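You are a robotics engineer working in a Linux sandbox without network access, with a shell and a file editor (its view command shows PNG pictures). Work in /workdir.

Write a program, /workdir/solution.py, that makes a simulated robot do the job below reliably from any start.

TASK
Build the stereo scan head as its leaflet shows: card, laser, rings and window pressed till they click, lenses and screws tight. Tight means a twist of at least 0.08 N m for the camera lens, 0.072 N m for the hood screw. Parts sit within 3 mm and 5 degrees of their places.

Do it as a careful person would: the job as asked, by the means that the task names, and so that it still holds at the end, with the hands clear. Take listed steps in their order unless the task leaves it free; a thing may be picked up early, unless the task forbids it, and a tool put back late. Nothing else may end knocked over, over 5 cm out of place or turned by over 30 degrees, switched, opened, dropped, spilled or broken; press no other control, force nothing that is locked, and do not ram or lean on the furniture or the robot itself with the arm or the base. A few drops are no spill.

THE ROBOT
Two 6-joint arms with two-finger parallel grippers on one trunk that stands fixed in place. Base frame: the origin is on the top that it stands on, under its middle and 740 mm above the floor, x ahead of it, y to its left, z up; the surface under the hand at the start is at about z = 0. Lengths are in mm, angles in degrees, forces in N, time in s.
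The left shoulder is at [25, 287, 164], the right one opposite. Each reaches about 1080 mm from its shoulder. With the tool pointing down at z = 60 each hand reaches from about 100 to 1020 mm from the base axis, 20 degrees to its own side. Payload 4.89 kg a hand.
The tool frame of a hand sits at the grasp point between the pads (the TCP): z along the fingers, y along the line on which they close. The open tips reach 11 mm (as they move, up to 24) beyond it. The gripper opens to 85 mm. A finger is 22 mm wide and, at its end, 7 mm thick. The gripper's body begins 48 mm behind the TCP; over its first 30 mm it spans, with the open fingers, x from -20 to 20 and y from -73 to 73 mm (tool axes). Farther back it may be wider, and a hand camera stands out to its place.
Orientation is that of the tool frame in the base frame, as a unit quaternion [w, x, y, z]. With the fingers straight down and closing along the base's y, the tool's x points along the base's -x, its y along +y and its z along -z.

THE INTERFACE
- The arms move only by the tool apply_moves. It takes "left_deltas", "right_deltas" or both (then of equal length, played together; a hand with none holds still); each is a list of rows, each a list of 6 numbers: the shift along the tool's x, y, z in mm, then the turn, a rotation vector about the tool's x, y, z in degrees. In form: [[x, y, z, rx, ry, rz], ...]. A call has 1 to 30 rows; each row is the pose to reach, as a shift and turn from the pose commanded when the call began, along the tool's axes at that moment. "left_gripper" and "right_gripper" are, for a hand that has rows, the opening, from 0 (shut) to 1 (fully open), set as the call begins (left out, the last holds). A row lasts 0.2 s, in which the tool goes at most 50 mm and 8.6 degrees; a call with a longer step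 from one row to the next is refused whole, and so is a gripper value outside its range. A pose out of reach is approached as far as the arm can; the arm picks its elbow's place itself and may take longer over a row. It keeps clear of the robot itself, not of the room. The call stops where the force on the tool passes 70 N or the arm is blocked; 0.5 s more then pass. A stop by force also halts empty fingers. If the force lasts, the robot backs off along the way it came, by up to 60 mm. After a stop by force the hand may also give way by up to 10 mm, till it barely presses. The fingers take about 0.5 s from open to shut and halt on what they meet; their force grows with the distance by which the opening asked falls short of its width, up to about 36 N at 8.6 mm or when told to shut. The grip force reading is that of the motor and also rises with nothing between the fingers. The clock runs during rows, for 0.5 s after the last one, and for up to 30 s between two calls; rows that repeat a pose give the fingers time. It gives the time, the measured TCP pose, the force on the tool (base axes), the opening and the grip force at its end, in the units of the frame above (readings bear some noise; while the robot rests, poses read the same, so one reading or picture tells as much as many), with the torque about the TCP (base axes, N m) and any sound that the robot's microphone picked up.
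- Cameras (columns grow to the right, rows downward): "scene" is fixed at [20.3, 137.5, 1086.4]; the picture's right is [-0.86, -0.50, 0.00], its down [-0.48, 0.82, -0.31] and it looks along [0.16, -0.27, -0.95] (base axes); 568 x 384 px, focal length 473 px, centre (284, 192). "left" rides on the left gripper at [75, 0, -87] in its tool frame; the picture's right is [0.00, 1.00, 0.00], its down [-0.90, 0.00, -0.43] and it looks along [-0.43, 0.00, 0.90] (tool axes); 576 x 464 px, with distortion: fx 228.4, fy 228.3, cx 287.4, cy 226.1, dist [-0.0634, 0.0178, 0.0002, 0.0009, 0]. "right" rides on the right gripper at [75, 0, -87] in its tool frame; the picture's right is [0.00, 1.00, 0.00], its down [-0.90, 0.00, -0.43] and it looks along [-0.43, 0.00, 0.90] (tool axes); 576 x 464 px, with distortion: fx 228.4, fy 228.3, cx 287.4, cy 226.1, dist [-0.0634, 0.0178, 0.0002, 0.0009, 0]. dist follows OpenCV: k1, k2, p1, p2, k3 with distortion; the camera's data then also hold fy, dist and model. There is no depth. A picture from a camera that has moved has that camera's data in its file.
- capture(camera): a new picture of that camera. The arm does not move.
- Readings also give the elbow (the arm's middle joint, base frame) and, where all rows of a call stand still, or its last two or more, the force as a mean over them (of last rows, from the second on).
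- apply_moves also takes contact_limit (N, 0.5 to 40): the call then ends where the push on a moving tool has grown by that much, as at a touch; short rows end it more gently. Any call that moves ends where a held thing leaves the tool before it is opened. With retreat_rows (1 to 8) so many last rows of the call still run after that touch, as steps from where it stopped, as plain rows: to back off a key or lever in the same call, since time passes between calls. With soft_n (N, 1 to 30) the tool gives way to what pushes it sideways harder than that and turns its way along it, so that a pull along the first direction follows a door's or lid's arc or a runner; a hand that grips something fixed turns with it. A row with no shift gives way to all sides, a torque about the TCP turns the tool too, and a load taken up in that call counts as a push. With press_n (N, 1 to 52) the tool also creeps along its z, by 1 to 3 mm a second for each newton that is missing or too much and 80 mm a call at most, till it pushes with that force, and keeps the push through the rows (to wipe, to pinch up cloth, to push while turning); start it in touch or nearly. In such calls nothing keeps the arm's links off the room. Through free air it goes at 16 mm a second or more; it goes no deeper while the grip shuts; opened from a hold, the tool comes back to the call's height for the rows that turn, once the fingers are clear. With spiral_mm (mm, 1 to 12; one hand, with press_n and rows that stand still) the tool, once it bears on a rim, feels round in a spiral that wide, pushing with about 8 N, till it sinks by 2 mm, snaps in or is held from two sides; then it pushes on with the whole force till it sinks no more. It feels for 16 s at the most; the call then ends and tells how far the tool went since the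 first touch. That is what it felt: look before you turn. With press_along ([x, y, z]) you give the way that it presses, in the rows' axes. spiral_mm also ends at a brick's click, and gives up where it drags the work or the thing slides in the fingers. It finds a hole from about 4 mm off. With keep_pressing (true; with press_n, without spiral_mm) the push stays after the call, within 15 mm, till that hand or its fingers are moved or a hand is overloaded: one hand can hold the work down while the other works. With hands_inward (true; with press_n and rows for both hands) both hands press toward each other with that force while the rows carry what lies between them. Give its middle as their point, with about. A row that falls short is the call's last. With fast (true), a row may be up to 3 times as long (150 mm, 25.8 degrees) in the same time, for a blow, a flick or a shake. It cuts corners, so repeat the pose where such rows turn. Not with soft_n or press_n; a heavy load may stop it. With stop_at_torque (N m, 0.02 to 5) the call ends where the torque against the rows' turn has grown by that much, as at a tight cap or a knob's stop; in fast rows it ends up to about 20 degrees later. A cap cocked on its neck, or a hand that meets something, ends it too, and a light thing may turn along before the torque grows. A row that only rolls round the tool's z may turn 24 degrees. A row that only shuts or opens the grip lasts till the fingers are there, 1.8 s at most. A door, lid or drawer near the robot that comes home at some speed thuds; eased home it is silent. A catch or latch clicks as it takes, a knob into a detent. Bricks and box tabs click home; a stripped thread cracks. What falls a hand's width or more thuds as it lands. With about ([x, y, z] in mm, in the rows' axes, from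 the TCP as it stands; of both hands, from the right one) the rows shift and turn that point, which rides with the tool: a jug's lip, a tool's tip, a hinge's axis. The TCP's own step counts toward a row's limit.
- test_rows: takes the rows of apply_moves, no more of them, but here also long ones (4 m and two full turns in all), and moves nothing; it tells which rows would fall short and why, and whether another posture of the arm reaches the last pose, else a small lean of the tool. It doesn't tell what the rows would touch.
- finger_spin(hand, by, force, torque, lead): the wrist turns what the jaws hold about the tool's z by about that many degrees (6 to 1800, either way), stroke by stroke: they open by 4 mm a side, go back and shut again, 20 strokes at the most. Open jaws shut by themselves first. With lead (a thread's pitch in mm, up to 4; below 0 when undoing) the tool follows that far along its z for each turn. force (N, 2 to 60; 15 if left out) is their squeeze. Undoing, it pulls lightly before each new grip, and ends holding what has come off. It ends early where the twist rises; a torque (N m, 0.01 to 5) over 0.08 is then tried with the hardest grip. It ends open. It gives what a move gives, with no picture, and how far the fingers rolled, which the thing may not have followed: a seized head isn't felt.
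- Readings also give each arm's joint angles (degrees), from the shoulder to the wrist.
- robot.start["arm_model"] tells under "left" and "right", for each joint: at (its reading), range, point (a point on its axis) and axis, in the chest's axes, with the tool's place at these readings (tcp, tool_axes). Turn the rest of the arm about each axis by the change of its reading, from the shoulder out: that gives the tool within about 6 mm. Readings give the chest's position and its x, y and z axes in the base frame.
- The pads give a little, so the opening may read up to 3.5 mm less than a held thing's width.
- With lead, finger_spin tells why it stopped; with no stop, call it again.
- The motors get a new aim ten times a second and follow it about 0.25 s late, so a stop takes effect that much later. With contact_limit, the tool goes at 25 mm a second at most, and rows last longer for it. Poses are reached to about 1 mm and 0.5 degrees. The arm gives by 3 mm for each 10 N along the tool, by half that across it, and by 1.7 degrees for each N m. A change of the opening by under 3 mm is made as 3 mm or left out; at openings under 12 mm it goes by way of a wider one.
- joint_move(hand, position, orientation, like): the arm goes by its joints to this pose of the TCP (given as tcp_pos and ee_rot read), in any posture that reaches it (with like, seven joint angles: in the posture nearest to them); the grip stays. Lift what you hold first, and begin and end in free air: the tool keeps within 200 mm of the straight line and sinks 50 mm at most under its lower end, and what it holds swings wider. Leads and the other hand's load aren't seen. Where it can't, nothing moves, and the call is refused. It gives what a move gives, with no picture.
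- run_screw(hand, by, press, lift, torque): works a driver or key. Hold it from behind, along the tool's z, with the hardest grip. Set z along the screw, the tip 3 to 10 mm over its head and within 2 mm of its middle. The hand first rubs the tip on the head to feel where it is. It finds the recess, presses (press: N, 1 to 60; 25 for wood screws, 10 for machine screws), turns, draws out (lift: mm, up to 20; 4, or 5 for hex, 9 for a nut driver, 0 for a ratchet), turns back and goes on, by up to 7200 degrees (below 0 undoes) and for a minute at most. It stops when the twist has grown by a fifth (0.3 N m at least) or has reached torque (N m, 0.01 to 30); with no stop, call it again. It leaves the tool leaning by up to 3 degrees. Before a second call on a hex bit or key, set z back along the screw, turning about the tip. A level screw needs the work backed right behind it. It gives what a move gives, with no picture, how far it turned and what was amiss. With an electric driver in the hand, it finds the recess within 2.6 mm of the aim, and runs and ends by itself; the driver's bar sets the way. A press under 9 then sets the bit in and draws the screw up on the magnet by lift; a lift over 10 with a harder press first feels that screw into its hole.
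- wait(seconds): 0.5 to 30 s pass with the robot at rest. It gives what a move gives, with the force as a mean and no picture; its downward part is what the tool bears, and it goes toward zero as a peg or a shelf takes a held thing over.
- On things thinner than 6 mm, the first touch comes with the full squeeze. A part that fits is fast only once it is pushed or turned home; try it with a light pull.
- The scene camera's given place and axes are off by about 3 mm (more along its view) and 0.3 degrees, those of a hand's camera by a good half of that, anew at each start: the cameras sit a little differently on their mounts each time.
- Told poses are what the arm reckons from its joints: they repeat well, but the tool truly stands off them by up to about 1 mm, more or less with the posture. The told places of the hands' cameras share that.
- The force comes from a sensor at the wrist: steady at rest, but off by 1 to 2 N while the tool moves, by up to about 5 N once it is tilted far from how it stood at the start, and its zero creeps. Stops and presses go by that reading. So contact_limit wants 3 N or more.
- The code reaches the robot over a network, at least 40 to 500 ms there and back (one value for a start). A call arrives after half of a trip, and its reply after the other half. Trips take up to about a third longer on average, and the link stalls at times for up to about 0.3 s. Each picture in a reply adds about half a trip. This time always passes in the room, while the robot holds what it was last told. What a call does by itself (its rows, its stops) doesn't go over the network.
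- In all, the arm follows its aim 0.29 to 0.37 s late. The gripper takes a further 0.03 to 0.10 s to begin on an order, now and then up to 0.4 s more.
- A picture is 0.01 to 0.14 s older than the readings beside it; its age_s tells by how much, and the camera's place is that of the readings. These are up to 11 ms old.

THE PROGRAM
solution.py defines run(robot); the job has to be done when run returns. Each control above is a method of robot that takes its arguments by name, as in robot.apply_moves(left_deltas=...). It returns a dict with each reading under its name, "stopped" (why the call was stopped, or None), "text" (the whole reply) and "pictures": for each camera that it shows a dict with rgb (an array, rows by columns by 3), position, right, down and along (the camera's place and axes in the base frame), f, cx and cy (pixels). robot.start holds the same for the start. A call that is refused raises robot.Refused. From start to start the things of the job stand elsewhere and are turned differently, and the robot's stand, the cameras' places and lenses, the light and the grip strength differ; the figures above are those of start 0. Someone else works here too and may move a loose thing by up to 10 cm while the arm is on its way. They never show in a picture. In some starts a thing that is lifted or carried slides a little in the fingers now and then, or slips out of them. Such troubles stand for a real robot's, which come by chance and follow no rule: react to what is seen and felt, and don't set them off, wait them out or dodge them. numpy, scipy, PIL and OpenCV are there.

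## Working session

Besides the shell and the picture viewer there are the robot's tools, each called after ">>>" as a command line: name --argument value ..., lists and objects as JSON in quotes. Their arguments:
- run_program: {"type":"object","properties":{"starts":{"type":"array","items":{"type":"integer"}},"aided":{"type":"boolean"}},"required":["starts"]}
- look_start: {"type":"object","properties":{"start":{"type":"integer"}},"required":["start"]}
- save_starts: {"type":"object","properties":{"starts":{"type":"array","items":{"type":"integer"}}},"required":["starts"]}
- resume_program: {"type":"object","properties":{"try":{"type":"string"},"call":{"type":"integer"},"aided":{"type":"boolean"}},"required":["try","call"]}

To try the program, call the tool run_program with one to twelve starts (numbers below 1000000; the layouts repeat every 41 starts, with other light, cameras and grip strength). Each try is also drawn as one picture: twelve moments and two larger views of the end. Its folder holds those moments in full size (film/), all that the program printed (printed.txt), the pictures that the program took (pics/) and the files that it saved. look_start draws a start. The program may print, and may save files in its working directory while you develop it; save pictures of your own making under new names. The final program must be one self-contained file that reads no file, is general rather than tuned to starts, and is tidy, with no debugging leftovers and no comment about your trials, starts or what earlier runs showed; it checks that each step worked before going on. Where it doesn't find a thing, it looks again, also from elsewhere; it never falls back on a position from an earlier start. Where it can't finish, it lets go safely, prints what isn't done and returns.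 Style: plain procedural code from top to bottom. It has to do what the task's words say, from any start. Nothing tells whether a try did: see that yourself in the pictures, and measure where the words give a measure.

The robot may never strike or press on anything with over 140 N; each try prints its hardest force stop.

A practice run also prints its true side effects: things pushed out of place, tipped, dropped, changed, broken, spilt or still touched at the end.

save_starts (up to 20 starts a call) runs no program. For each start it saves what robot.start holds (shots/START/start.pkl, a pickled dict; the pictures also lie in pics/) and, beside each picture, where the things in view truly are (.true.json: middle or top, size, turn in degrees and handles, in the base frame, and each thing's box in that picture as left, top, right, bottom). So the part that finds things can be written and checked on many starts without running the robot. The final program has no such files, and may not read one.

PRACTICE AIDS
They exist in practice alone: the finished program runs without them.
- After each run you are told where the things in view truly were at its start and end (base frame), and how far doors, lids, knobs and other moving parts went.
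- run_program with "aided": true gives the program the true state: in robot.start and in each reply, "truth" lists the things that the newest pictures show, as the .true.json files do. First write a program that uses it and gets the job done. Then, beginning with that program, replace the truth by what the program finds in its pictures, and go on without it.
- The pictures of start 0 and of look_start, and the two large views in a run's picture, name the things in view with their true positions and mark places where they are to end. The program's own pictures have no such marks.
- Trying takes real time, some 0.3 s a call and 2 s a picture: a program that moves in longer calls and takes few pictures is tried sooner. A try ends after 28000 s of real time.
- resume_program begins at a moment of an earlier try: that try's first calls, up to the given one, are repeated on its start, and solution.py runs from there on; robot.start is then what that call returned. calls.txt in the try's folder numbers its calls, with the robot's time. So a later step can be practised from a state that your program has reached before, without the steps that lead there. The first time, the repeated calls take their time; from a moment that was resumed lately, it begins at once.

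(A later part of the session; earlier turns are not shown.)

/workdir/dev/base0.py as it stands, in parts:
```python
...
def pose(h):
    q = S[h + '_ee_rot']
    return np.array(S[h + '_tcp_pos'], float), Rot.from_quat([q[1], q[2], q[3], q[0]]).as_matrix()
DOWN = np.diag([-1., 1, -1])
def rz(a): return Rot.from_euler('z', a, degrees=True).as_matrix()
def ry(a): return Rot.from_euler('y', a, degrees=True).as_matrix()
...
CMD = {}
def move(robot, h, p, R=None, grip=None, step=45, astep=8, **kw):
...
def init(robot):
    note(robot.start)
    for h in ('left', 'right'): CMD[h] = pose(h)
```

```bash
cd /workdir; ls -R runs/002_start0 | head -80; head -c 1500 runs/002_start0/printed.txt; cat runs/002_start0/calls.txt | head -5
```

```text
runs/002_start0:
calls.txt
film
film.png
pics
printed.txt
solution.py

runs/002_start0/film:
00_0s.png
01_6s.png
02_6s.png
03_11s.png
04_11s.png
05_17s.png
06_17s.png
07_22s.png
08_22s.png
09_27s.png
10_27s.png
11_27s.png

runs/002_start0/pics:
000_left.json
000_left.png
000_right.json
000_right.png
000_scene.json
000_scene.png
003_right.json
003_right.png
006_right.json
006_right.png
008_right.json
008_right.png
010_right.json
010_right.png
012_right.json
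012_right.png
015_right.json
015_right.png
017_right.json
017_right.png
020_right.json
020_right.png
022_right.json
022_right.png
024_right.json
024_right.png
027_right.json
027_right.png
029_right.json
029_right.png
032_right.json
032_right.png
/workdir/runs/002_start0 ['.link', 'solution.py', 'printed.txt', 'pics'] True
['Refused', '__class__', '__delattr__', '__dict__', '__dir__', '__doc__', '__eq__', '__firstlineno__', '__format__', '__ge__', '__getattr__', '__getattribute__', '__getstate__', '__gt__', '__hash__', '__init__', '__init_subclass__', '__le__', '__lt__', '__module__', '__ne__', '__new__', '__reduce__', '__reduce_ex__', '__repr__', '__setattr__', '__sizeof__', '__static_attributes__', '__str__', '__subclasshook__', '__weakref__', '_answer', '_n', 'start']
clock: 1.7
left_tcp_pos: [399.9, 300.1, 299.8]
left_ee_rot: [0.002, 0.0, 1.0, -0.002]
left_ft_force: [-0.1, 0.2, 0.5]
left_wrist_torque: [0.0, -0.02, -0.01]
left_width: 85.2
left_finger_force: 0.0
left_joint angles: [-2.5, -21.8, 0.0, 114.3, 92.7, 89.8, -2.6]
left_elbow: [-97.1, 406.0, 559.1]
right_tcp_pos: [520.3, -209.8, 298.9]
right_ee_rot: [-0.001, 0.0, 1.0, 0.0]
right_ft_force: [0.3, 0.1, 0.0]
right_wrist_torque: [-0.02, 0.05, 0.0]
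right_width: 85.2
right_finger_force: 0.2
right_joint angles: [9.2, -0.1, 0.0, 97.1, 96.9, 90.0, 9.2]
right_elbow: [57.9, -412.9, 589.0]
left joints allow a turn about the tool's z of: [170.0, -170.0]
chest position: [0.1, 0.1, 164.0]
chest axes: [[1.0, 0.0001, 0.0], [-0.0001, 1.0, 0.0], [0.0, 0.0, 1.0]]
dict_keys(['stopped', 'text', 'clock', 'left_tcp_pos', 'left_ee_rot', 'left_ft_force', 'left_wrist_torque', 'left_width', 'left_finger_force', 'left_joint angles', 'left_elbow', 'right_tcp_pos', 'right_ee_rot', 'right_1 1.7 s apply_moves
2 3.5 s apply_moves
3 3.7 s capture
4 5.5 s apply_moves
5 5.7 s capture
```

```bash
cd /workdir; python3 -c "
import cv2,numpy as np,glob
fs=sorted(glob.glob('runs/002_start0/pics/*_right.png'))[2:]
ims=[cv2.imread(f)[::-1,::-1][150:] for f in fs]
print(len(ims))
cv2.imwrite('v/a.png',np.vstack([np.hstack(ims[i*3:i*3+3]) for i in range(4)]))
"
```

```text
12
```

View /workdir/v/a.png

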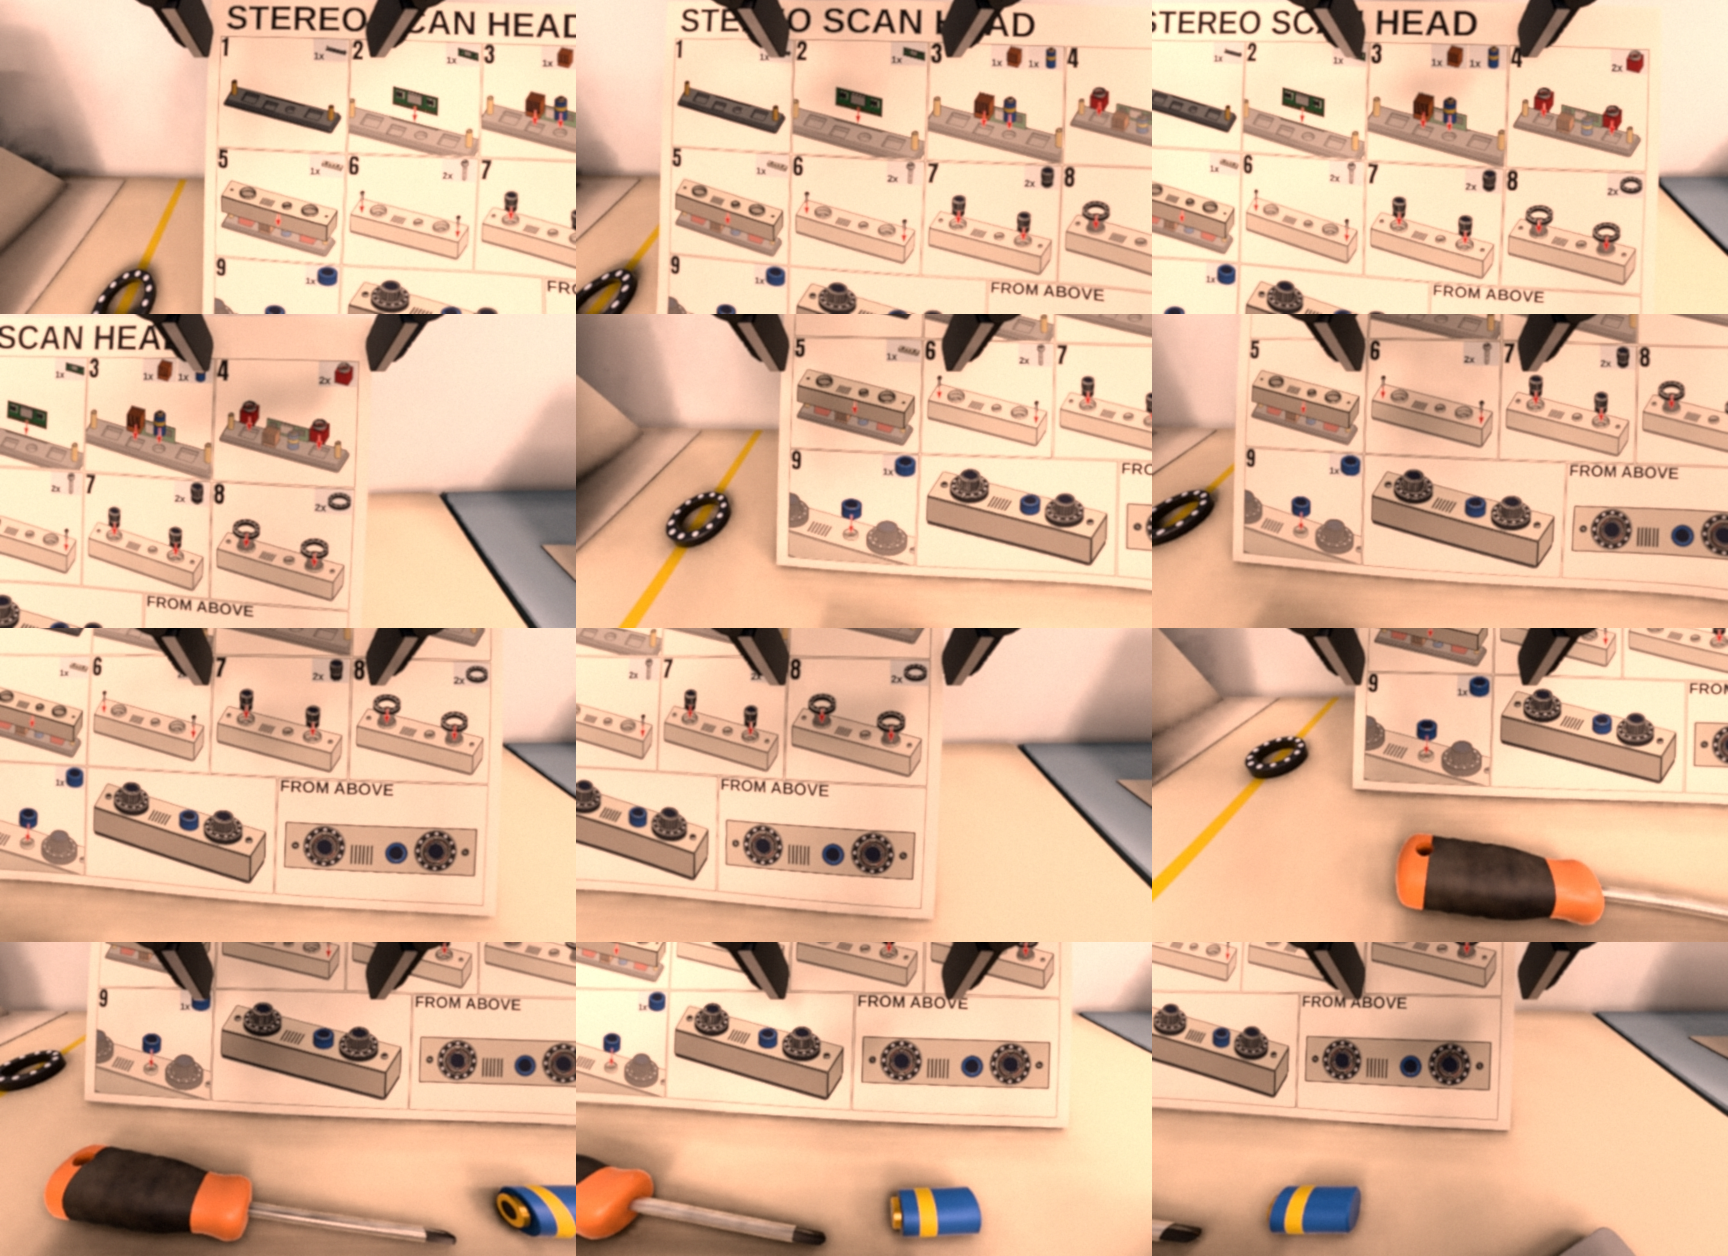

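```bash
cd /workdir; python3 -c "
import cv2,numpy as np,glob
fs=sorted(glob.glob('runs/002_start0/pics/*_right.png'))[2:]
ims=[cv2.imread(f)[::-1,::-1][150:] for f in fs]
a=ims[1][30:170,90:500]; b=ims[2][30:170,90:500]
cv2.imwrite('v/a.png',cv2.resize(np.vstack([a,b]),None,fx=4,fy=4,interpolation=cv2.INTER_LANCZOS4))
"
```

```text
(no output)
```

View /workdir/v/a.png

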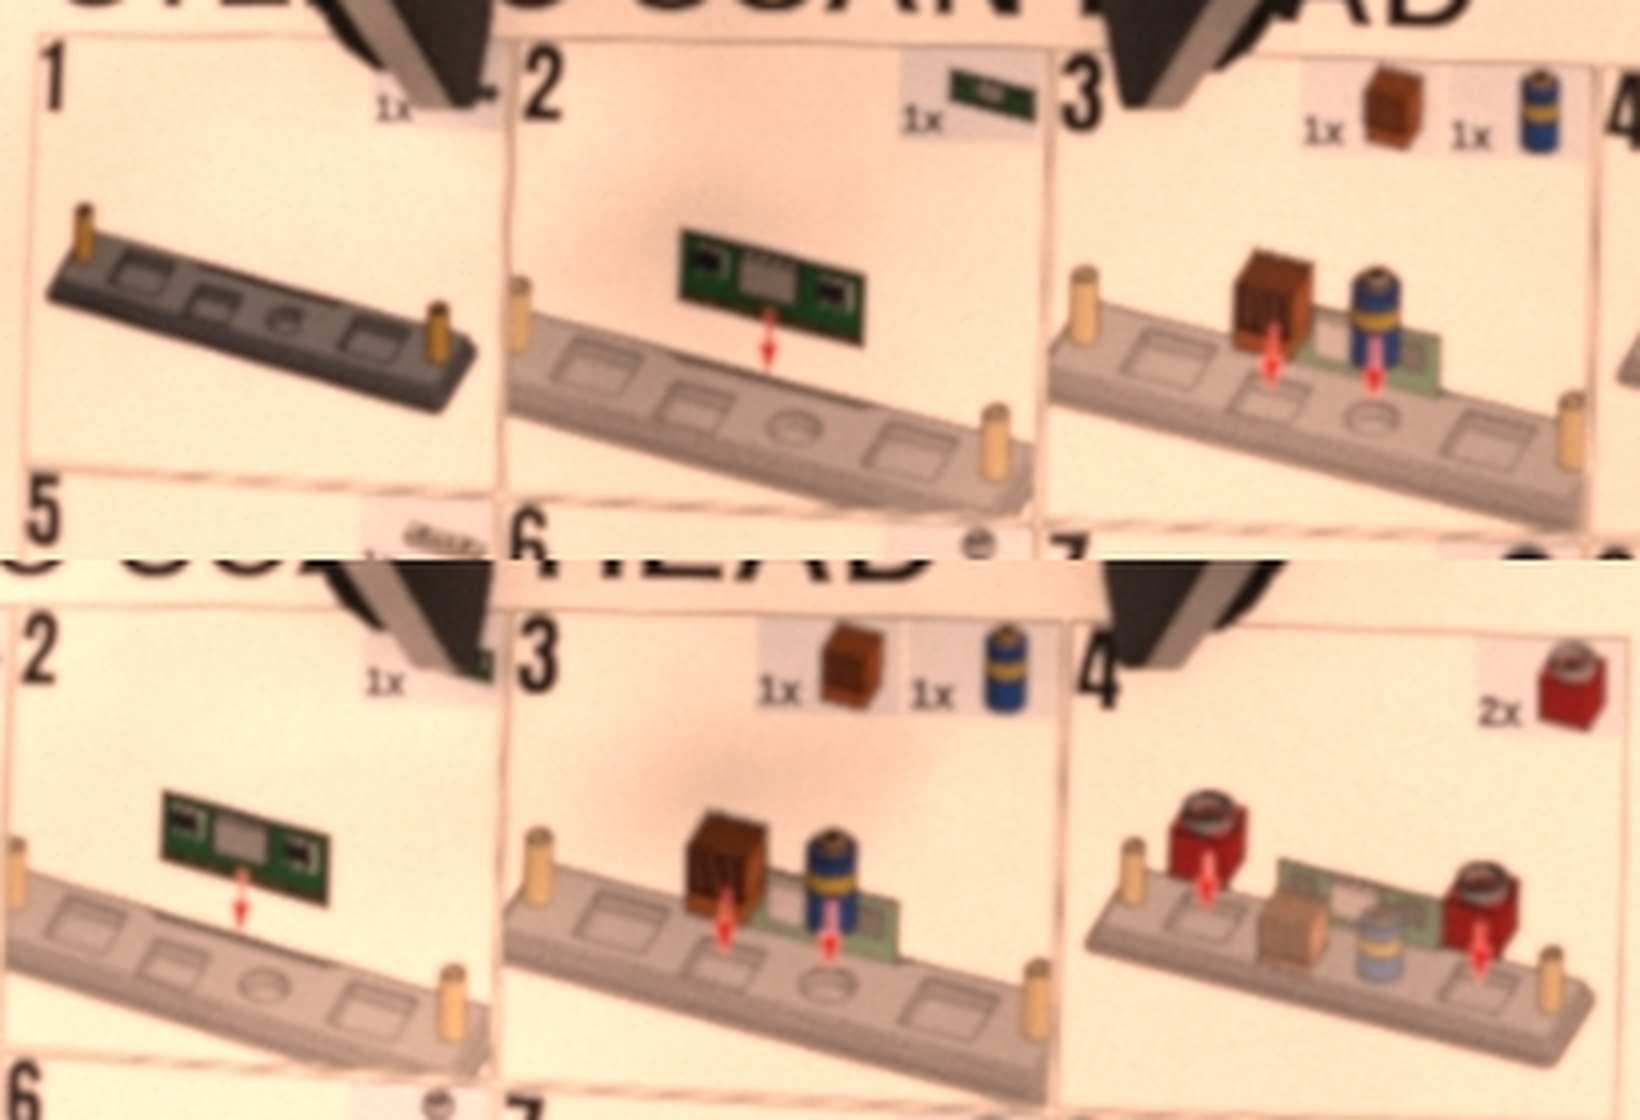

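```bash
cd /workdir; python3 -c "
import json,collections,numpy as np
D=collections.defaultdict(list)
for i in range(20):
    seen={}
    for c in ['scene','left','right']:
        for t in json.load(open(f'shots/{i}/pics/000_{c}.true.json'))['things']:
            seen[(t['name'],tuple(t['centre']))]=t
    for k,t in seen.items(): D[t['name']].append((i,int(t['centre'][0]),int(t['centre'][1]),int(t['centre'][2]),int(t['yaw']),t['tilt'],tuple(t['size'])))
for n,v in D.items():
    print(n,set((a[3],a[5],a[6]) for a in v))
    if n in('scan head chassis','scan head hood','cross screwdriver','circuit card','scan head leaflet'): print('   ',' '.join(f'{a[0]}:({a[1]},{a[2]},{a[4]})' for a in v))
    else: print('   ',' '.join(f'{a[0]}:({a[1]},{a[2]})' for a in v))
import pickle
for i in range(20):
    s=pickle.load(open(f'shots/{i}/start.pkl','rb')); p=s['pictures']
    print(i,s['left_tcp_pos'],s['right_tcp_pos'],s['arm_model']['left']['point'][0],s['arm_model']['right']['point'][0],p['scene']['position'],p['scene']['f'],p['scene']['rgb'].shape[:2],p['left']['f'],p['left']['rgb'].shape[:2],p['right']['f'])
"
python3 -c "import matplotlib; print(matplotlib.__version__)"; python3 -c "import torch" ; python3 -c "import sklearn"; python3 -c "import numba"; which gcc g++
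```

```text
scan head chassis {(23, 0, (234.0, 58.0, 46.0))}
    0:(253,-59,-92) 1:(188,-75,174) 2:(274,-80,-86) 3:(271,11,90) 4:(264,-53,-90) 5:(258,-50,-90) 6:(267,-60,-95) 7:(176,-68,1) 8:(320,-96,-91) 9:(252,-26,-92) 10:(308,-124,-85) 11:(178,-189,123) 12:(248,-47,-93) 13:(218,-374,92) 14:(423,-443,-2) 15:(263,-43,-89) 16:(102,-151,-173) 17:(300,-153,-91) 18:(308,-100,-90) 19:(189,-148,-80)
copper heat sink {(17, 0, (25.0, 25.0, 34.0))}
    0:(153,-127) 1:(241,10) 2:(189,-51) 3:(331,-368) 4:(287,-419) 7:(127,-211) 8:(88,-236) 9:(405,-156) 10:(239,-242) 11:(286,-421) 13:(195,-94) 14:(177,-175) 15:(193,-151) 16:(468,-340) 17:(474,-371) 18:(164,-119) 19:(452,-424)
camera module {(18, 0, (29.0, 29.0, 36.0))}
    0:(16,81) 0:(361,216) 1:(105,110) 1:(87,192) 2:(259,144) 2:(204,95) 3:(127,142) 3:(118,-113) 4:(167,218) 4:(124,126) 5:(183,-63) 5:(407,70) 6:(141,-73) 6:(342,186) 7:(109,127) 7:(269,187) 8:(248,71) 8:(191,-19) 9:(105,132) 9:(485,276) 10:(171,5) 10:(326,147) 11:(89,100) 11:(341,-17) 12:(152,-77) 12:(148,108) 13:(215,139) 13:(130,-106) 14:(274,101) 14:(295,-85) 15:(188,-86) 15:(143,199) 16:(156,-27) 16:(407,243) 17:(354,43) 17:(144,-119) 18:(154,-8) 18:(392,161) 19:(262,62) 19:(141,104)
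scan head hood {(25, 0, (234.0, 58.0, 49.0))}
    0:(353,-50,-90) 1:(360,-63,-92) 2:(354,-79,-90) 3:(361,-25,-88) 4:(347,-53,-95) 6:(364,-32,-90) 7:(344,-51,-87) 8:(405,-100,-87) 9:(127,-50,-80) 10:(404,-123,-88) 11:(408,-81,-91) 12:(357,-83,-87) 13:(355,-71,-75) 14:(383,-94,86) 15:(358,5,94) 16:(314,-65,87) 17:(410,-163,-90) 18:(394,-73,-95) 19:(403,-100,-90)
circuit card {(22, 2, (80.0, 6.0, 37.0))}
    0:(379,-276,-68) 1:(362,-271,-59) 2:(370,-302,-61) 3:(380,-259,-69) 4:(380,-310,-99) 5:(385,-276,-94) 6:(398,-302,-105) 7:(367,-314,-77) 8:(435,-304,-89) 9:(361,-308,-96) 10:(420,-337,-80) 11:(415,-374,-101) 12:(424,-288,-62) 13:(385,-301,-91) 14:(386,-321,-95) 15:(387,-250,-99) 16:(385,-278,-73) 17:(350,-376,-59) 18:(489,-332,-80) 19:(460,-297,-81)
laser module {(10, 90, (20.0, 20.0, 42.0))}
    0:(428,-174) 1:(509,-312) 2:(222,-471) 3:(117,-273) 4:(217,-251) 5:(216,-296) 6:(214,-307) 7:(172,11) 8:(500,-240) 9:(203,-207) 10:(302,-302) 11:(240,-349) 12:(40,-195) 13:(453,-364) 14:(314,28) 15:(125,-290) 16:(253,-280) 17:(198,31) 19:(326,-284)
camera lens {(13, 87, (27.0, 27.0, 41.0))}
    0:(139,86) 0:(103,-49) 1:(237,102) 1:(149,38) 2:(459,220) 2:(166,-136) 3:(219,189) 3:(154,222) 4:(435,132) 4:(186,18) 5:(222,204) 6:(516,207) 6:(281,175) 7:(247,61) 7:(174,110) 8:(279,-256) 8:(116,-101) 9:(344,24) 9:(237,163) 10:(187,-118) 10:(484,89) 11:(496,60) 11:(317,-164) 12:(257,156) 12:(384,137) 13:(92,5) 13:(270,137) 14:(89,93) 14:(83,-44) 15:(145,85) 15:(112,-38) 16:(116,227) 16:(214,88) 17:(453,21) 17:(226,-64) 18:(468,209) 18:(241,-76) 19:(410,148) 19:(299,-20)
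lamp ring {(6, 0, (52.0, 52.0, 12.0))}
    0:(302,146) 0:(544,219) 1:(417,130) 1:(339,198) 2:(102,196) 2:(355,100) 3:(407,267) 3:(354,137) 4:(289,137) 4:(430,272) 5:(316,138) 5:(341,-78) 6:(120,92) 6:(427,128) 7:(430,69) 7:(440,262) 8:(535,195) 8:(128,69) 9:(132,272) 9:(396,149) 10:(225,90) 10:(363,55) 11:(401,129) 11:(542,175) 12:(104,194) 12:(109,31) 13:(444,118) 13:(584,78) 14:(160,-40) 14:(475,194) 15:(464,241) 15:(328,203) 16:(276,174) 16:(358,154) 17:(285,77) 17:(512,116) 18:(317,134) 18:(157,101) 19:(380,74) 19:(515,174)
laser window {(8, 0, (27.0, 27.0, 15.0))}
    0:(156,-209) 1:(188,-210) 2:(221,-252) 3:(161,21) 4:(112,-18) 5:(313,-403) 6:(128,-167) 7:(242,-219) 8:(246,-193) 10:(536,-341) 11:(490,-365) 12:(148,-135) 13:(117,-202) 14:(225,-116) 15:(500,-320) 17:(204,-338) 18:(92,-105) 19:(281,-351)
scan head leaflet {(133, 0, (420.0, 193.0, 265.0))}
    0:(589,-84,-94) 1:(592,-56,-91) 2:(596,-133,-89) 3:(587,-52,-90) 4:(574,-53,-91) 5:(580,43,-89) 6:(581,-93,-94) 7:(596,-77,-89) 8:(642,-100,-90) 9:(591,-33,-89) 10:(638,-42,-90) 11:(647,-112,-89) 12:(591,1,-89) 13:(632,-223,-92) 14:(635,-133,-88) 15:(591,-42,-89) 16:(588,-20,-88) 17:(642,-150,-90) 18:(644,-62,-89) 19:(648,-108,-91)
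target tower {(52, 0, (30.0, 26.0, 81.0))}
    0:(335,272) 0:(335,328) 1:(335,272) 2:(335,222) 3:(335,272) 5:(335,272) 6:(335,272) 7:(335,272) 7:(335,328) 9:(335,272) 9:(335,328) 16:(335,272) 16:(335,328) 17:(385,172)
cross screwdriver {(15, 0, (204.0, 34.0, 31.0))}
    0:(429,-19,-96) 1:(448,-26,-86) 2:(454,-78,-88) 3:(437,-58,-93) 4:(427,-93,-88) 5:(423,-68,-91) 6:(431,-39,-91) 8:(496,-64,-82) 9:(419,-12,-84) 12:(444,-10,-92) 13:(477,-72,-85) 14:(468,-46,-81) 15:(443,-57,-85) 16:(441,-56,-83) 17:(498,-158,-93) 18:(505,-104,-86) 19:(478,-116,-93)
hood screw {(3, 83, (9.0, 9.0, 26.0))}
    1:(425,-171) 5:(452,-195) 5:(361,20) 7:(450,-316) 8:(526,-360) 8:(511,-300) 10:(218,-422) 10:(242,-203) 11:(383,-255) 13:(250,-147) 14:(489,-291) 15:(273,-235) 16:(383,-81) 17:(471,-439) 18:(320,-292) 19:(275,-114)
turntable leaflet {(133, 0, (420.0, 193.0, 265.0))}
    2:(517,-815) 6:(517,-765)
roller {(27, 7, (26.0, 24.0, 24.0))}
    3:(333,-565) 5:(333,-565) 11:(383,-615) 13:(383,-615) 14:(383,-615) 18:(383,-615)
card and screw holder {(8, 0, (110.0, 90.0, 16.0))}
    4:(358,-307) 5:(362,-274) 6:(377,-296) 9:(338,-306) 10:(398,-341) 11:(393,-370) 12:(405,-299) 15:(365,-246) 18:(467,-336) 19:(438,-300)
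set-up leaflet {(133, 0, (420.0, 193.0, 265.0))}
    4:(592,520) 12:(591,520)
clamp strap {(6, 0, (72.0, 20.0, 12.0))}
    12:(423,386)
0 [539.2, 156.2, 282.8] [520.3, -209.9, 299.0] [60.0, 420.0, 0.0] [60.0, -420.0, 0.0] [  20.3  137.5 1086.4] 473.1 (384, 568) 228.4 (464, 576) 228.4
1 [548.3, 118.2, 275.1] [500.6, -330.4, 342.3] [60.0, 420.0, 0.0] [60.0, -420.0, 0.0] [  63.3 -278.6 1053.8] 467.8 (384, 568) 228.4 (464, 576) 228.4
2 [558.5, 54.7, 323.3] [596.6, -531.7, 303.6] [60.0, 420.0, 0.0] [60.0, -420.0, 0.0] [-135.1 -132.9 1114.8] 373.4 (384, 568) 228.4 (464, 576) 228.4
3 [556.1, 72.8, 312.2] [541.3, -416.3, 328.6] [60.0, 420.0, 0.0] [60.0, -420.0, 0.0] [-138.5  118.7 1086. ] 475.7 (384, 568) 228.4 (464, 576) 228.4
4 [629.8, 273.6, 323.1] [537.7, -254.9, 251.7] [60.0, 420.0, 0.0] [60.0, -420.0, 0.0] [-101.6   -4.9  840.3] 265.5 (384, 568) 228.4 (464, 576) 228.4
5 [560.6, 8.1, 236.9] [513.2, -281.9, 272.2] [60.0, 420.0, 0.0] [60.0, -420.0, 0.0] [  3.3 665.9 387.2] 527.5 (384, 568) 228.4 (464, 576) 228.4
6 [551.3, 102.8, 301.1] [576.5, -456.4, 278.6] [60.0, 420.0, 0.0] [60.0, -420.0, 0.0] [  39.8   10.6 1084.8] 384.3 (384, 568) 228.4 (464, 576) 228.4
7 [504.9, 245.6, 332.2] [586.9, -255.4, 335.9] [60.0, 420.0, 0.0] [60.0, -420.0, 0.0] [  66.6  -49.  1041.8] 321.7 (384, 568) 228.4 (464, 576) 228.4
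8 [474.6, -4.5, 285.3] [559.1, -477.0, 279.3] [60.0, 420.0, 0.0] [60.0, -420.0, 0.0] [-104.5   -2.9 1398.4] 527.5 (384, 568) 228.4 (464, 576) 228.4
9 [579.0, 208.9, 300.4] [517.4, -217.8, 269.3] [60.0, 420.0, 0.0] [60.0, -420.0, 0.0] [ -15.4  -85.5 1001.4] 332.9 (384, 568) 228.4 (464, 576) 228.4
10 [645.2, 52.7, 249.0] [456.8, -431.2, 293.8] [60.0, 420.0, 0.0] [60.0, -420.0, 0.0] [  90.3 -336.5 1035.9] 425.8 (384, 568) 228.4 (464, 576) 228.4
11 [561.5, 1.6, 301.9] [422.4, -479.5, 246.6] [60.0, 420.0, 0.0] [60.0, -420.0, 0.0] [  41.6    7.5 1054.9] 455.7 (384, 568) 228.4 (464, 576) 228.4
12 [623.8, 242.6, 326.7] [597.3, -291.7, 289.4] [60.0, 420.0, 0.0] [60.0, -420.0, 0.0] [-111.8  192.6 1072.1] 397.4 (384, 568) 228.4 (464, 576) 228.4
13 [474.0, -23.8, 295.4] [492.8, -584.9, 345.2] [60.0, 420.0, 0.0] [60.0, -420.0, 0.0] [  24.7  -92.4 1077.3] 331.2 (384, 568) 228.4 (464, 576) 228.4
14 [473.5, -33.5, 252.1] [499.1, -570.1, 266.9] [60.0, 420.0, 0.0] [60.0, -420.0, 0.0] [  53.7  -53.6 1049. ] 426.0 (384, 568) 228.4 (464, 576) 228.4
15 [628.1, 192.5, 281.6] [505.4, -244.4, 273.3] [60.0, 420.0, 0.0] [60.0, -420.0, 0.0] [  -8.6   32.  1090.8] 359.2 (384, 568) 228.4 (464, 576) 228.4
16 [547.7, 120.1, 252.8] [636.0, -457.7, 275.5] [60.0, 420.0, 0.0] [60.0, -420.0, 0.0] [ -92.     3.  1105.6] 437.1 (384, 568) 228.4 (464, 576) 228.4
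17 [560.1, 28.8, 306.2] [576.1, -429.2, 337.9] [60.0, 420.0, 0.0] [60.0, -420.0, 0.0] [  71.7  115.4 1044.5] 348.4 (384, 568) 228.4 (464, 576) 228.4
18 [639.1, 39.0, 246.0] [504.9, -411.1, 244.5] [60.0, 420.0, 0.0] [60.0, -420.0, 0.0] [-58.9 -22.3 994.3] 442.6 (384, 568) 228.4 (464, 576) 228.4
19 [560.0, 35.2, 334.2] [480.5, -403.0, 335.9] [60.0, 420.0, 0.0] [60.0, -420.0, 0.0] [  13.5 -239.4 1045.1] 424.8 (384, 568) 228.4 (464, 576) 228.4Traceback (most recent call last):
  File "<string>", line 1, in <module>
    import matplotlib; print(matplotlib.__version__)
    ^^^^^^^^^^^^^^^^^
ModuleNotFoundError: No module named 'matplotlib'
Traceback (most recent call last):
  File "<string>", line 1, in <module>
    import torch
ModuleNotFoundError: No module named 'torch'
Traceback (most recent call last):
  File "<string>", line 1, in <module>
    import sklearn
ModuleNotFoundError: No module named 'sklearn'
Traceback (most recent call last):
  File "<string>", line 1, in <module>
    import numba
ModuleNotFoundError: No module named 'numba'
which: no gcc in (/usr/local/sbin:/usr/local/bin:/usr/sbin:/usr/bin:/sbin:/bin)
which: no g++ in (/usr/local/sbin:/usr/local/bin:/usr/sbin:/usr/bin:/sbin:/bin)
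```

View /workdir/runs/002_start0/film.png

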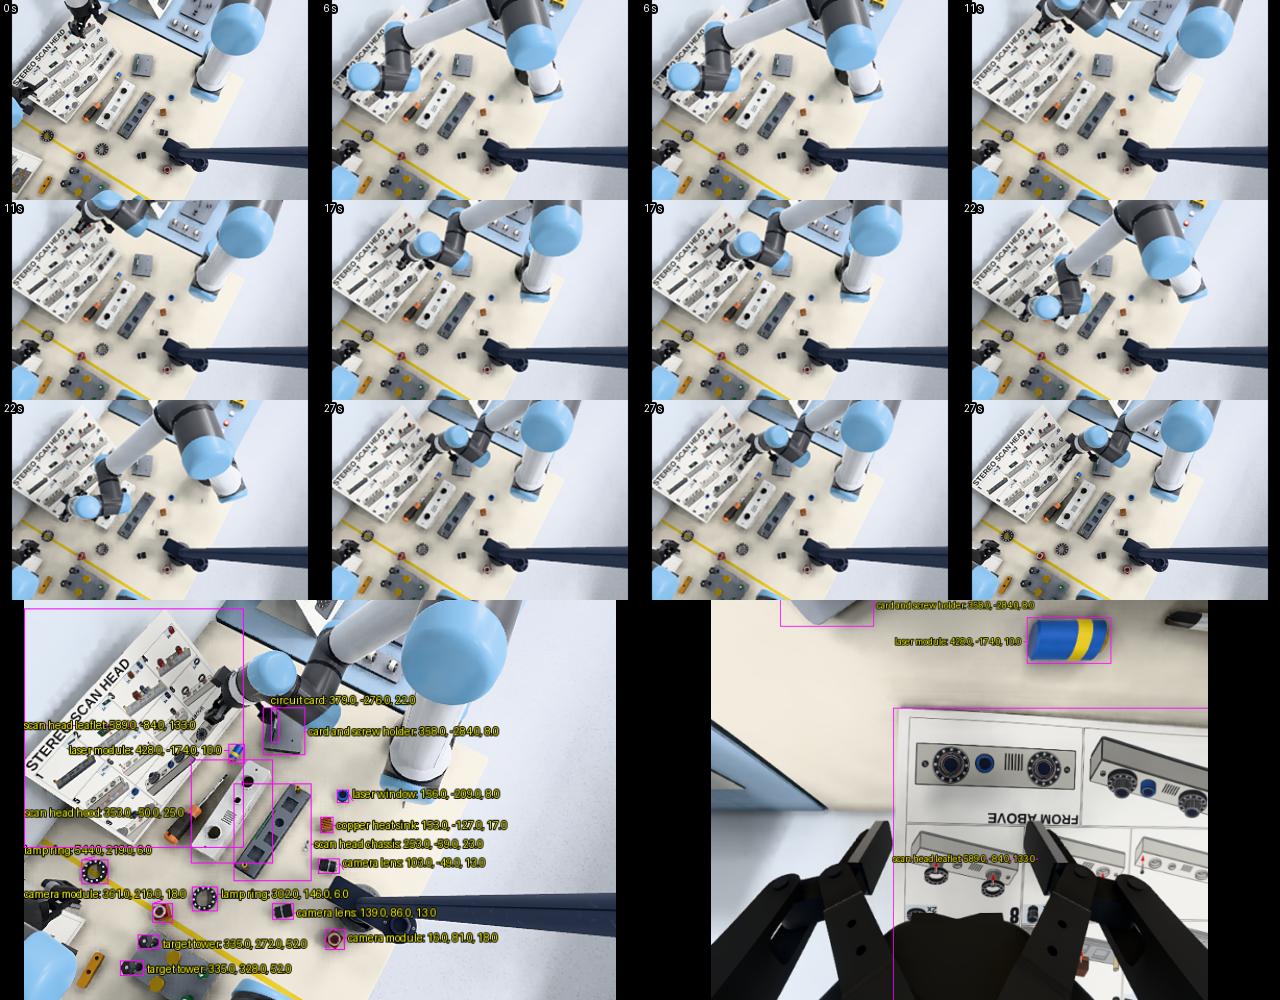

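```bash
cd /workdir; python3 -c "
import cv2,numpy as np
ims=[cv2.imread(f'shots/{i}/pics/000_{c}.png')[:200,100:480] for i in range(1,16) for c in ('left','right')]
cv2.imwrite('v/a.png',np.vstack([np.hstack(ims[i*5:i*5+5]) for i in range(6)]))
"
```

```text
(no output)
```

View /workdir/v/a.png

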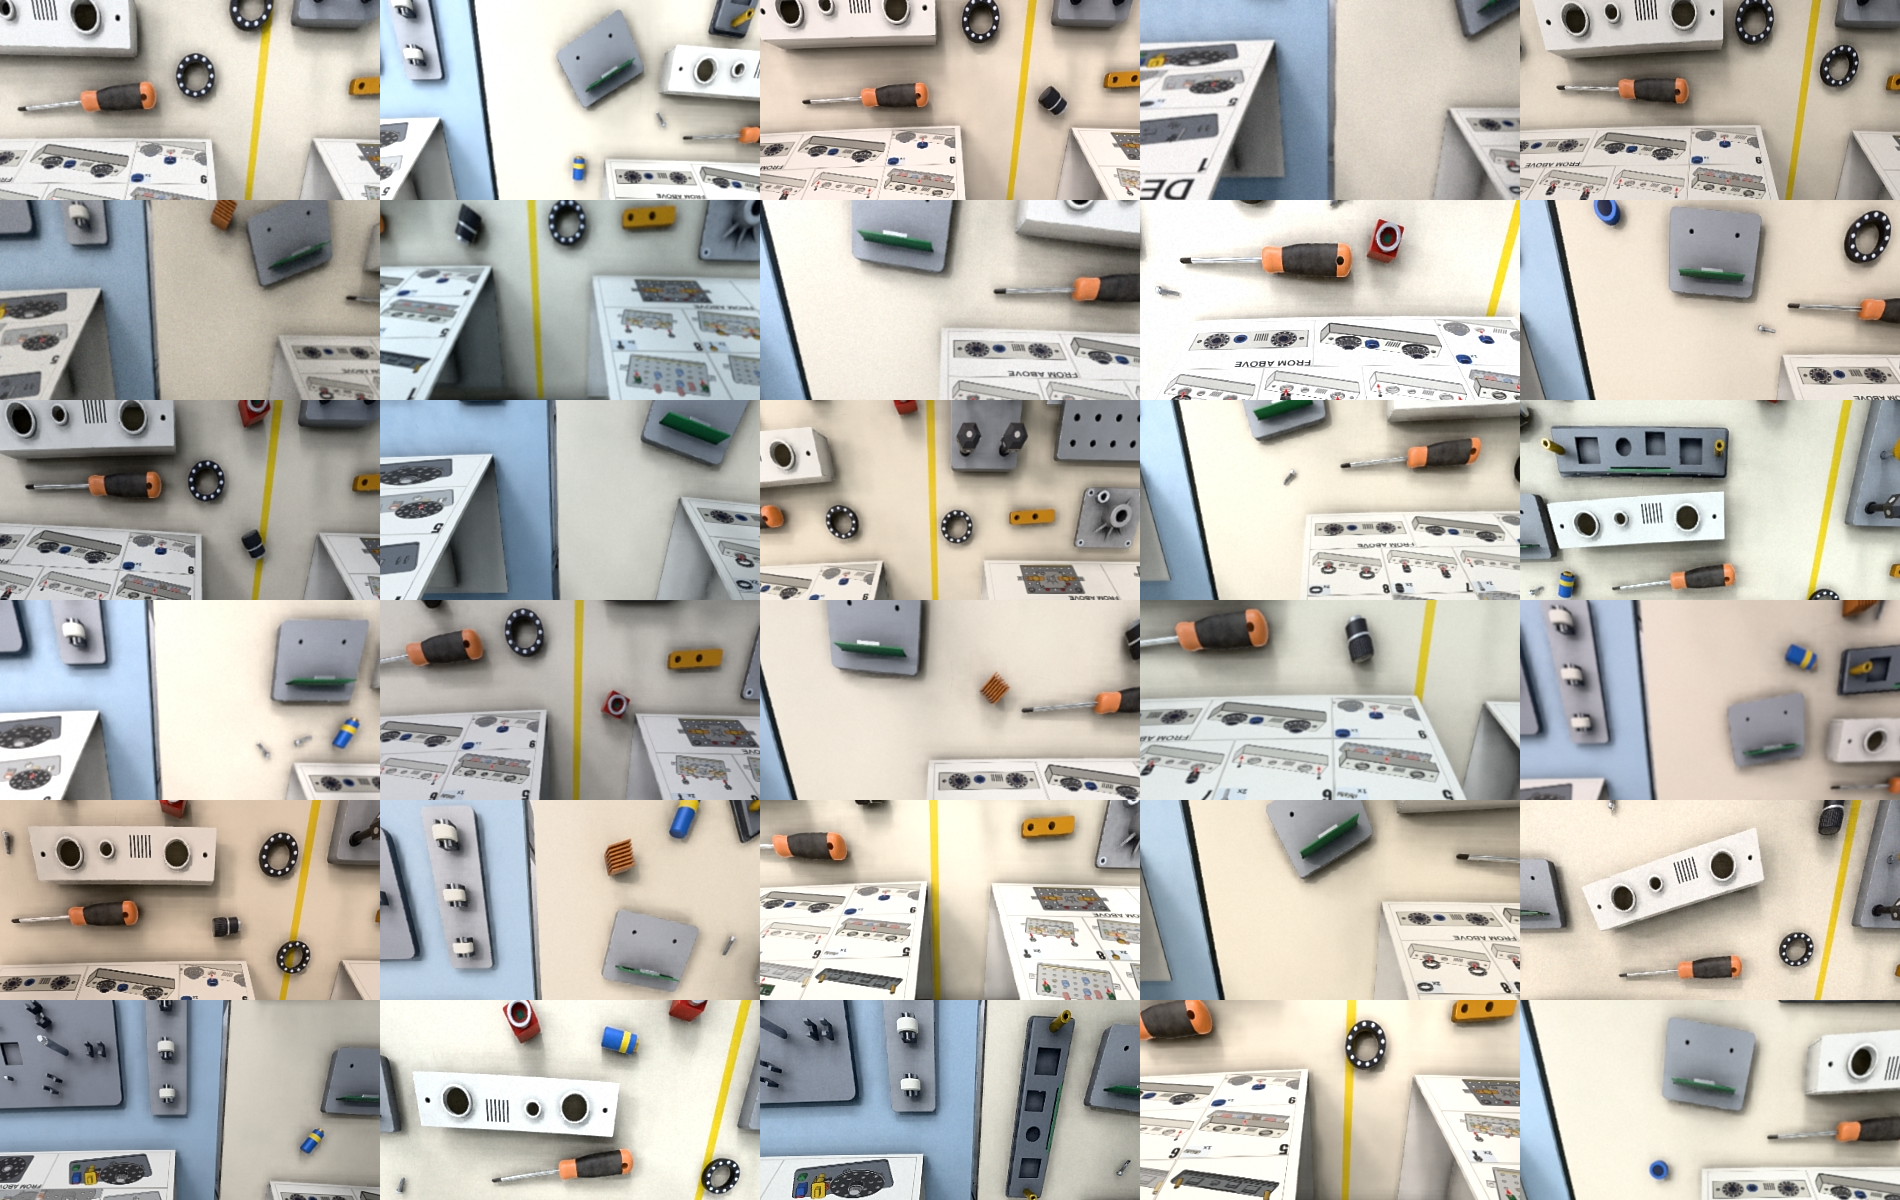

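```bash
cd /workdir; cat >> dev/base0.py <<'EOF'
MIR=np.diag([1.,-1,1])
def ik(h,p,R):
    p=np.array(p,float)
    if h=='left': p=MIR@p; R=MIR@R@MIR
    w=p-242*R[:,2]-np.array([60,-420,164.])
    r=np.hypot(w[0],w[1])
    if r<136: return None
    q1=np.arctan2(w[1],w[0])-np.arcsin(134/r)
    u=np.array([np.cos(q1),np.sin(q1),0]); n=np.array([-u[1],u[0],0])
    q5=np.arccos(np.clip(R[:,2]@n,-1,1))
    phi=np.arctan2(-R[:,2]@u,-R[2,2])
    e=np.cos(phi)*u-np.array([0,0,np.sin(phi)])
    q6=np.arctan2(R[:,0]@np.cross(R[:,2],-e),-R[:,0]@e)
    a,b=(w-100*e)@u,(w-100*e)[2]
    c=(a*a+b*b-425**2-392**2)/(2*425*392)
    if abs(c)>1: return None
    q3=np.arccos(c); q2=np.arctan2(a,b)-np.arctan2(392*np.sin(q3),425+392*c)
    return np.degrees([q1,q2,q3,q2+q3-phi,q5,q6])
CAMP=np.array([75,0,-87.]); CT=25.4
def camtool(c,look,yaw):
    """tool pose for the camera at c; look = forward tilt of the camera from straight down"""
    R=rz(yaw)@ry(CT-look)@DOWN
    return np.array(c,float)-R@CAMP,R
def view(t,dist,look,yaw):
    d=rz(yaw)@np.array([np.sin(np.radians(look)),0,-np.cos(np.radians(look))])
    return camtool(np.array(t)-dist*d,look,yaw)
EOF
cat > dev/t.py <<'EOF'
exec(open('/workdir/dev/base0.py').read())
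def Q(q): return Rot.from_quat([q[1],q[2],q[3],q[0]]).as_matrix()
print(ik('right',[420.5,-83.4,260.2],Q([0.302,-0.001,0.953,0])),[37.3, -7.8, 0.0, 124.5, 146.1, 110.4, 31.7])
print(ik('left',[400.2, 299.8, 299.8],DOWN),[-2.3, -21.6, 0.0, 114.1, 92.5, 90.0, -2.3])
EOF
python3 dev/t.py
python3 -c "
import json
seen={}
for c in ['scene','left','right']:
    for t in json.load(open(f'shots/8/pics/000_{c}.true.json'))['things']: seen[(t['name'],tuple(t['centre']))]=t
for k in sorted(seen): t=seen[k]; print('   ',t['name'],t['centre'],t['yaw'],t['tilt'],t.get('handles'))
"
```

```text
[ 37.25  -7.82 124.49 145.98 110.37  31.75] [37.3, -7.8, 0.0, 124.5, 146.1, 110.4, 31.7]
[ -2.34 -21.62 114.15  92.53  90.    -2.34] [-2.3, -21.6, 0.0, 114.1, 92.5, 90.0, -2.3]
    camera lens [116.0, -101.0, 13.0] -50.0 87 None
    camera lens [279.0, -256.0, 13.0] 112.0 87 None
    camera module [191.0, -19.0, 18.0] 64.0 0 None
    camera module [248.0, 71.0, 18.0] -16.0 0 None
    circuit card [435.0, -304.0, 22.0] -89.0 2 None
    copper heat sink [88.0, -236.0, 17.0] 144.0 0 None
    cross screwdriver [496.0, -64.0, 15.0] -82.0 0 [[488.0, -8.0, 15.0]]
    hood screw [511.0, -300.0, 3.0] -179.0 83 None
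    hood screw [526.0, -360.0, 3.0] -134.0 83 None
    lamp ring [128.0, 69.0, 6.0] 146.0 0 None
    lamp ring [535.0, 195.0, 6.0] -47.0 0 None
    laser module [500.0, -240.0, 10.0] 157.0 90 None
    laser window [246.0, -193.0, 8.0] -149.0 0 None
    scan head chassis [320.0, -96.0, 23.0] -91.0 0 None
    scan head hood [405.0, -100.0, 25.0] -87.0 0 None
    scan head leaflet [642.0, -100.0, 133.0] -90.0 0 None
```

>>> look_start --start 8

```text
clock: 0.0
left_tcp_pos: [474.6, -4.5, 285.3]
left_ee_rot: [0.001, 0.0, 1.0, 0.0]
left_ft_force: [0.0, 0.0, 0.0]
left_wrist_torque: [0.0, 0.0, 0.0]
left_width: 85.2
left_finger_force: 0.1
left_joint angles: [32.6, 12.2, 0.0, 85.5, 97.7, 90.0, 32.6]
left_elbow: [131.0, 366.1, 580.0]
right_tcp_pos: [559.1, -477.0, 279.3]
right_ee_rot: [0.0, 0.0, 1.0, 0.0]
right_ft_force: [0.0, 0.0, 0.0]
right_wrist_torque: [0.0, 0.0, 0.0]
right_width: 85.2
right_finger_force: 0.0
right_joint angles: [-22.0, -0.3, 0.0, 100.3, 100.0, 90.0, -22.0]
right_elbow: [59.9, -412.9, 589.2]
chest position: [0.1, 0.1, 164.1]
chest axes: [[1.0, 0.0004, 0.0], [-0.0004, 1.0, 0.0], [0.0, 0.0, 1.0]]
pictures: runs/003_start8/pics/000_scene.png, runs/003_start8/pics/000_right.png, runs/003_start8/pics/000_left.png
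```

```bash
cd /workdir; cat > dev/e2.py <<'EOF'
SH=[]
def shot(robot,h,tag):
    r=robot.capture(camera=h); p=r['pictures'][h]
    SH.append(dict(tag=tag,hand=h,pic=p,pose=pose(h),truth=r.get('truth')))
    pickle.dump(SH,open('shots.pkl','wb'))
def at(robot,h,t,yaw,back,z,tag):
    R=rz(yaw)@DOWN
    p=np.array([t[0],t[1],z])+rz(yaw)@np.array([back,0,0])
    q=CMD[h][0]
    if np.linalg.norm(q[:2]-p[:2])>5 or not np.allclose(R,CMD[h][1]):
        move(robot,h,[q[0],q[1],max(q[2],90)])
        move(robot,h,[p[0],p[1],max(z,90)],R)
    move(robot,h,p,R); shot(robot,h,tag)
def run(robot):
    init(robot); print(robot.start['truth'])
    h='left'
    for t,back,z in [((320,-96),75,70),((320,-20),75,70),((320,-170),75,70),((405,-100),75,75),((405,-30),75,75),((405,-170),75,75)]:
        at(robot,h,t,0,back,z,'big')
    at(robot,h,(320,-96),0,-20,70,'big'); at(robot,h,(405,-100),0,-30,70,'big')
    for yaw in (-90,90):
        at(robot,h,(320,-96),yaw,0,75,'big'); at(robot,h,(405,-100),yaw,0,75,'big')
    for yaw,back,z in [(0,75,40),(0,-10,55),(-90,-10,55)]:
        at(robot,h,(248,71),yaw,back,z,'cam')
    for yaw,back,z in [(0,75,35),(0,-10,35),(-90,-10,35)]:
        at(robot,h,(128,69),yaw-0,back,z,'ring') if 0 else at(robot,h,(535,195),yaw-(90 if back>50 else 0)*-1,back,z,'ring')
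    at(robot,h,(496,-44),0,0,60,'driver')
    for yaw,back,z in [(-158,75,30),(-158,-10,40),(-68,-10,40),(112,-10,40)]:
        at(robot,h,(279,-256),yaw if yaw!=-158 else 22,back,z+(30 if back>50 else 0),'lens')
    for yaw,back,z in [(180-90,60,30),(0,-10,35)]:
        at(robot,h,(246,-193),yaw,back,z,'window')
    move(robot,h,CMD[h][0]+[0,0,150]); move(robot,h,[400,300,300],DOWN)
    h='right'
    move(robot,h,[450,-400,200],DOWN)
    for yaw,back,z in [(0,60,60),(0,-20,60),(90,0,60),(180,-20,60)]:
        at(robot,h,(420,-304),yaw,back,z,'card')
    for yaw,back,z in [(136,0,20),(46,0,20),(46,60,20)]:
        at(robot,h,(526,-360),yaw,back,z,'screw')
    for yaw,back,z in [(-23,0,40),(67,0,40),(157,0,40)]:
        at(robot,h,(500,-240),yaw,back,z,'laser')
    at(robot,h,(250,-300),90,0,150,'x')
    for yaw,back,z in [(144,40,55),(144,-20,55),(54,-20,55)]:
        at(robot,h,(88,-236),yaw,back,z,'sink')
EOF
cat dev/base0.py dev/e2.py > solution.py
```

```text
(no output)
```

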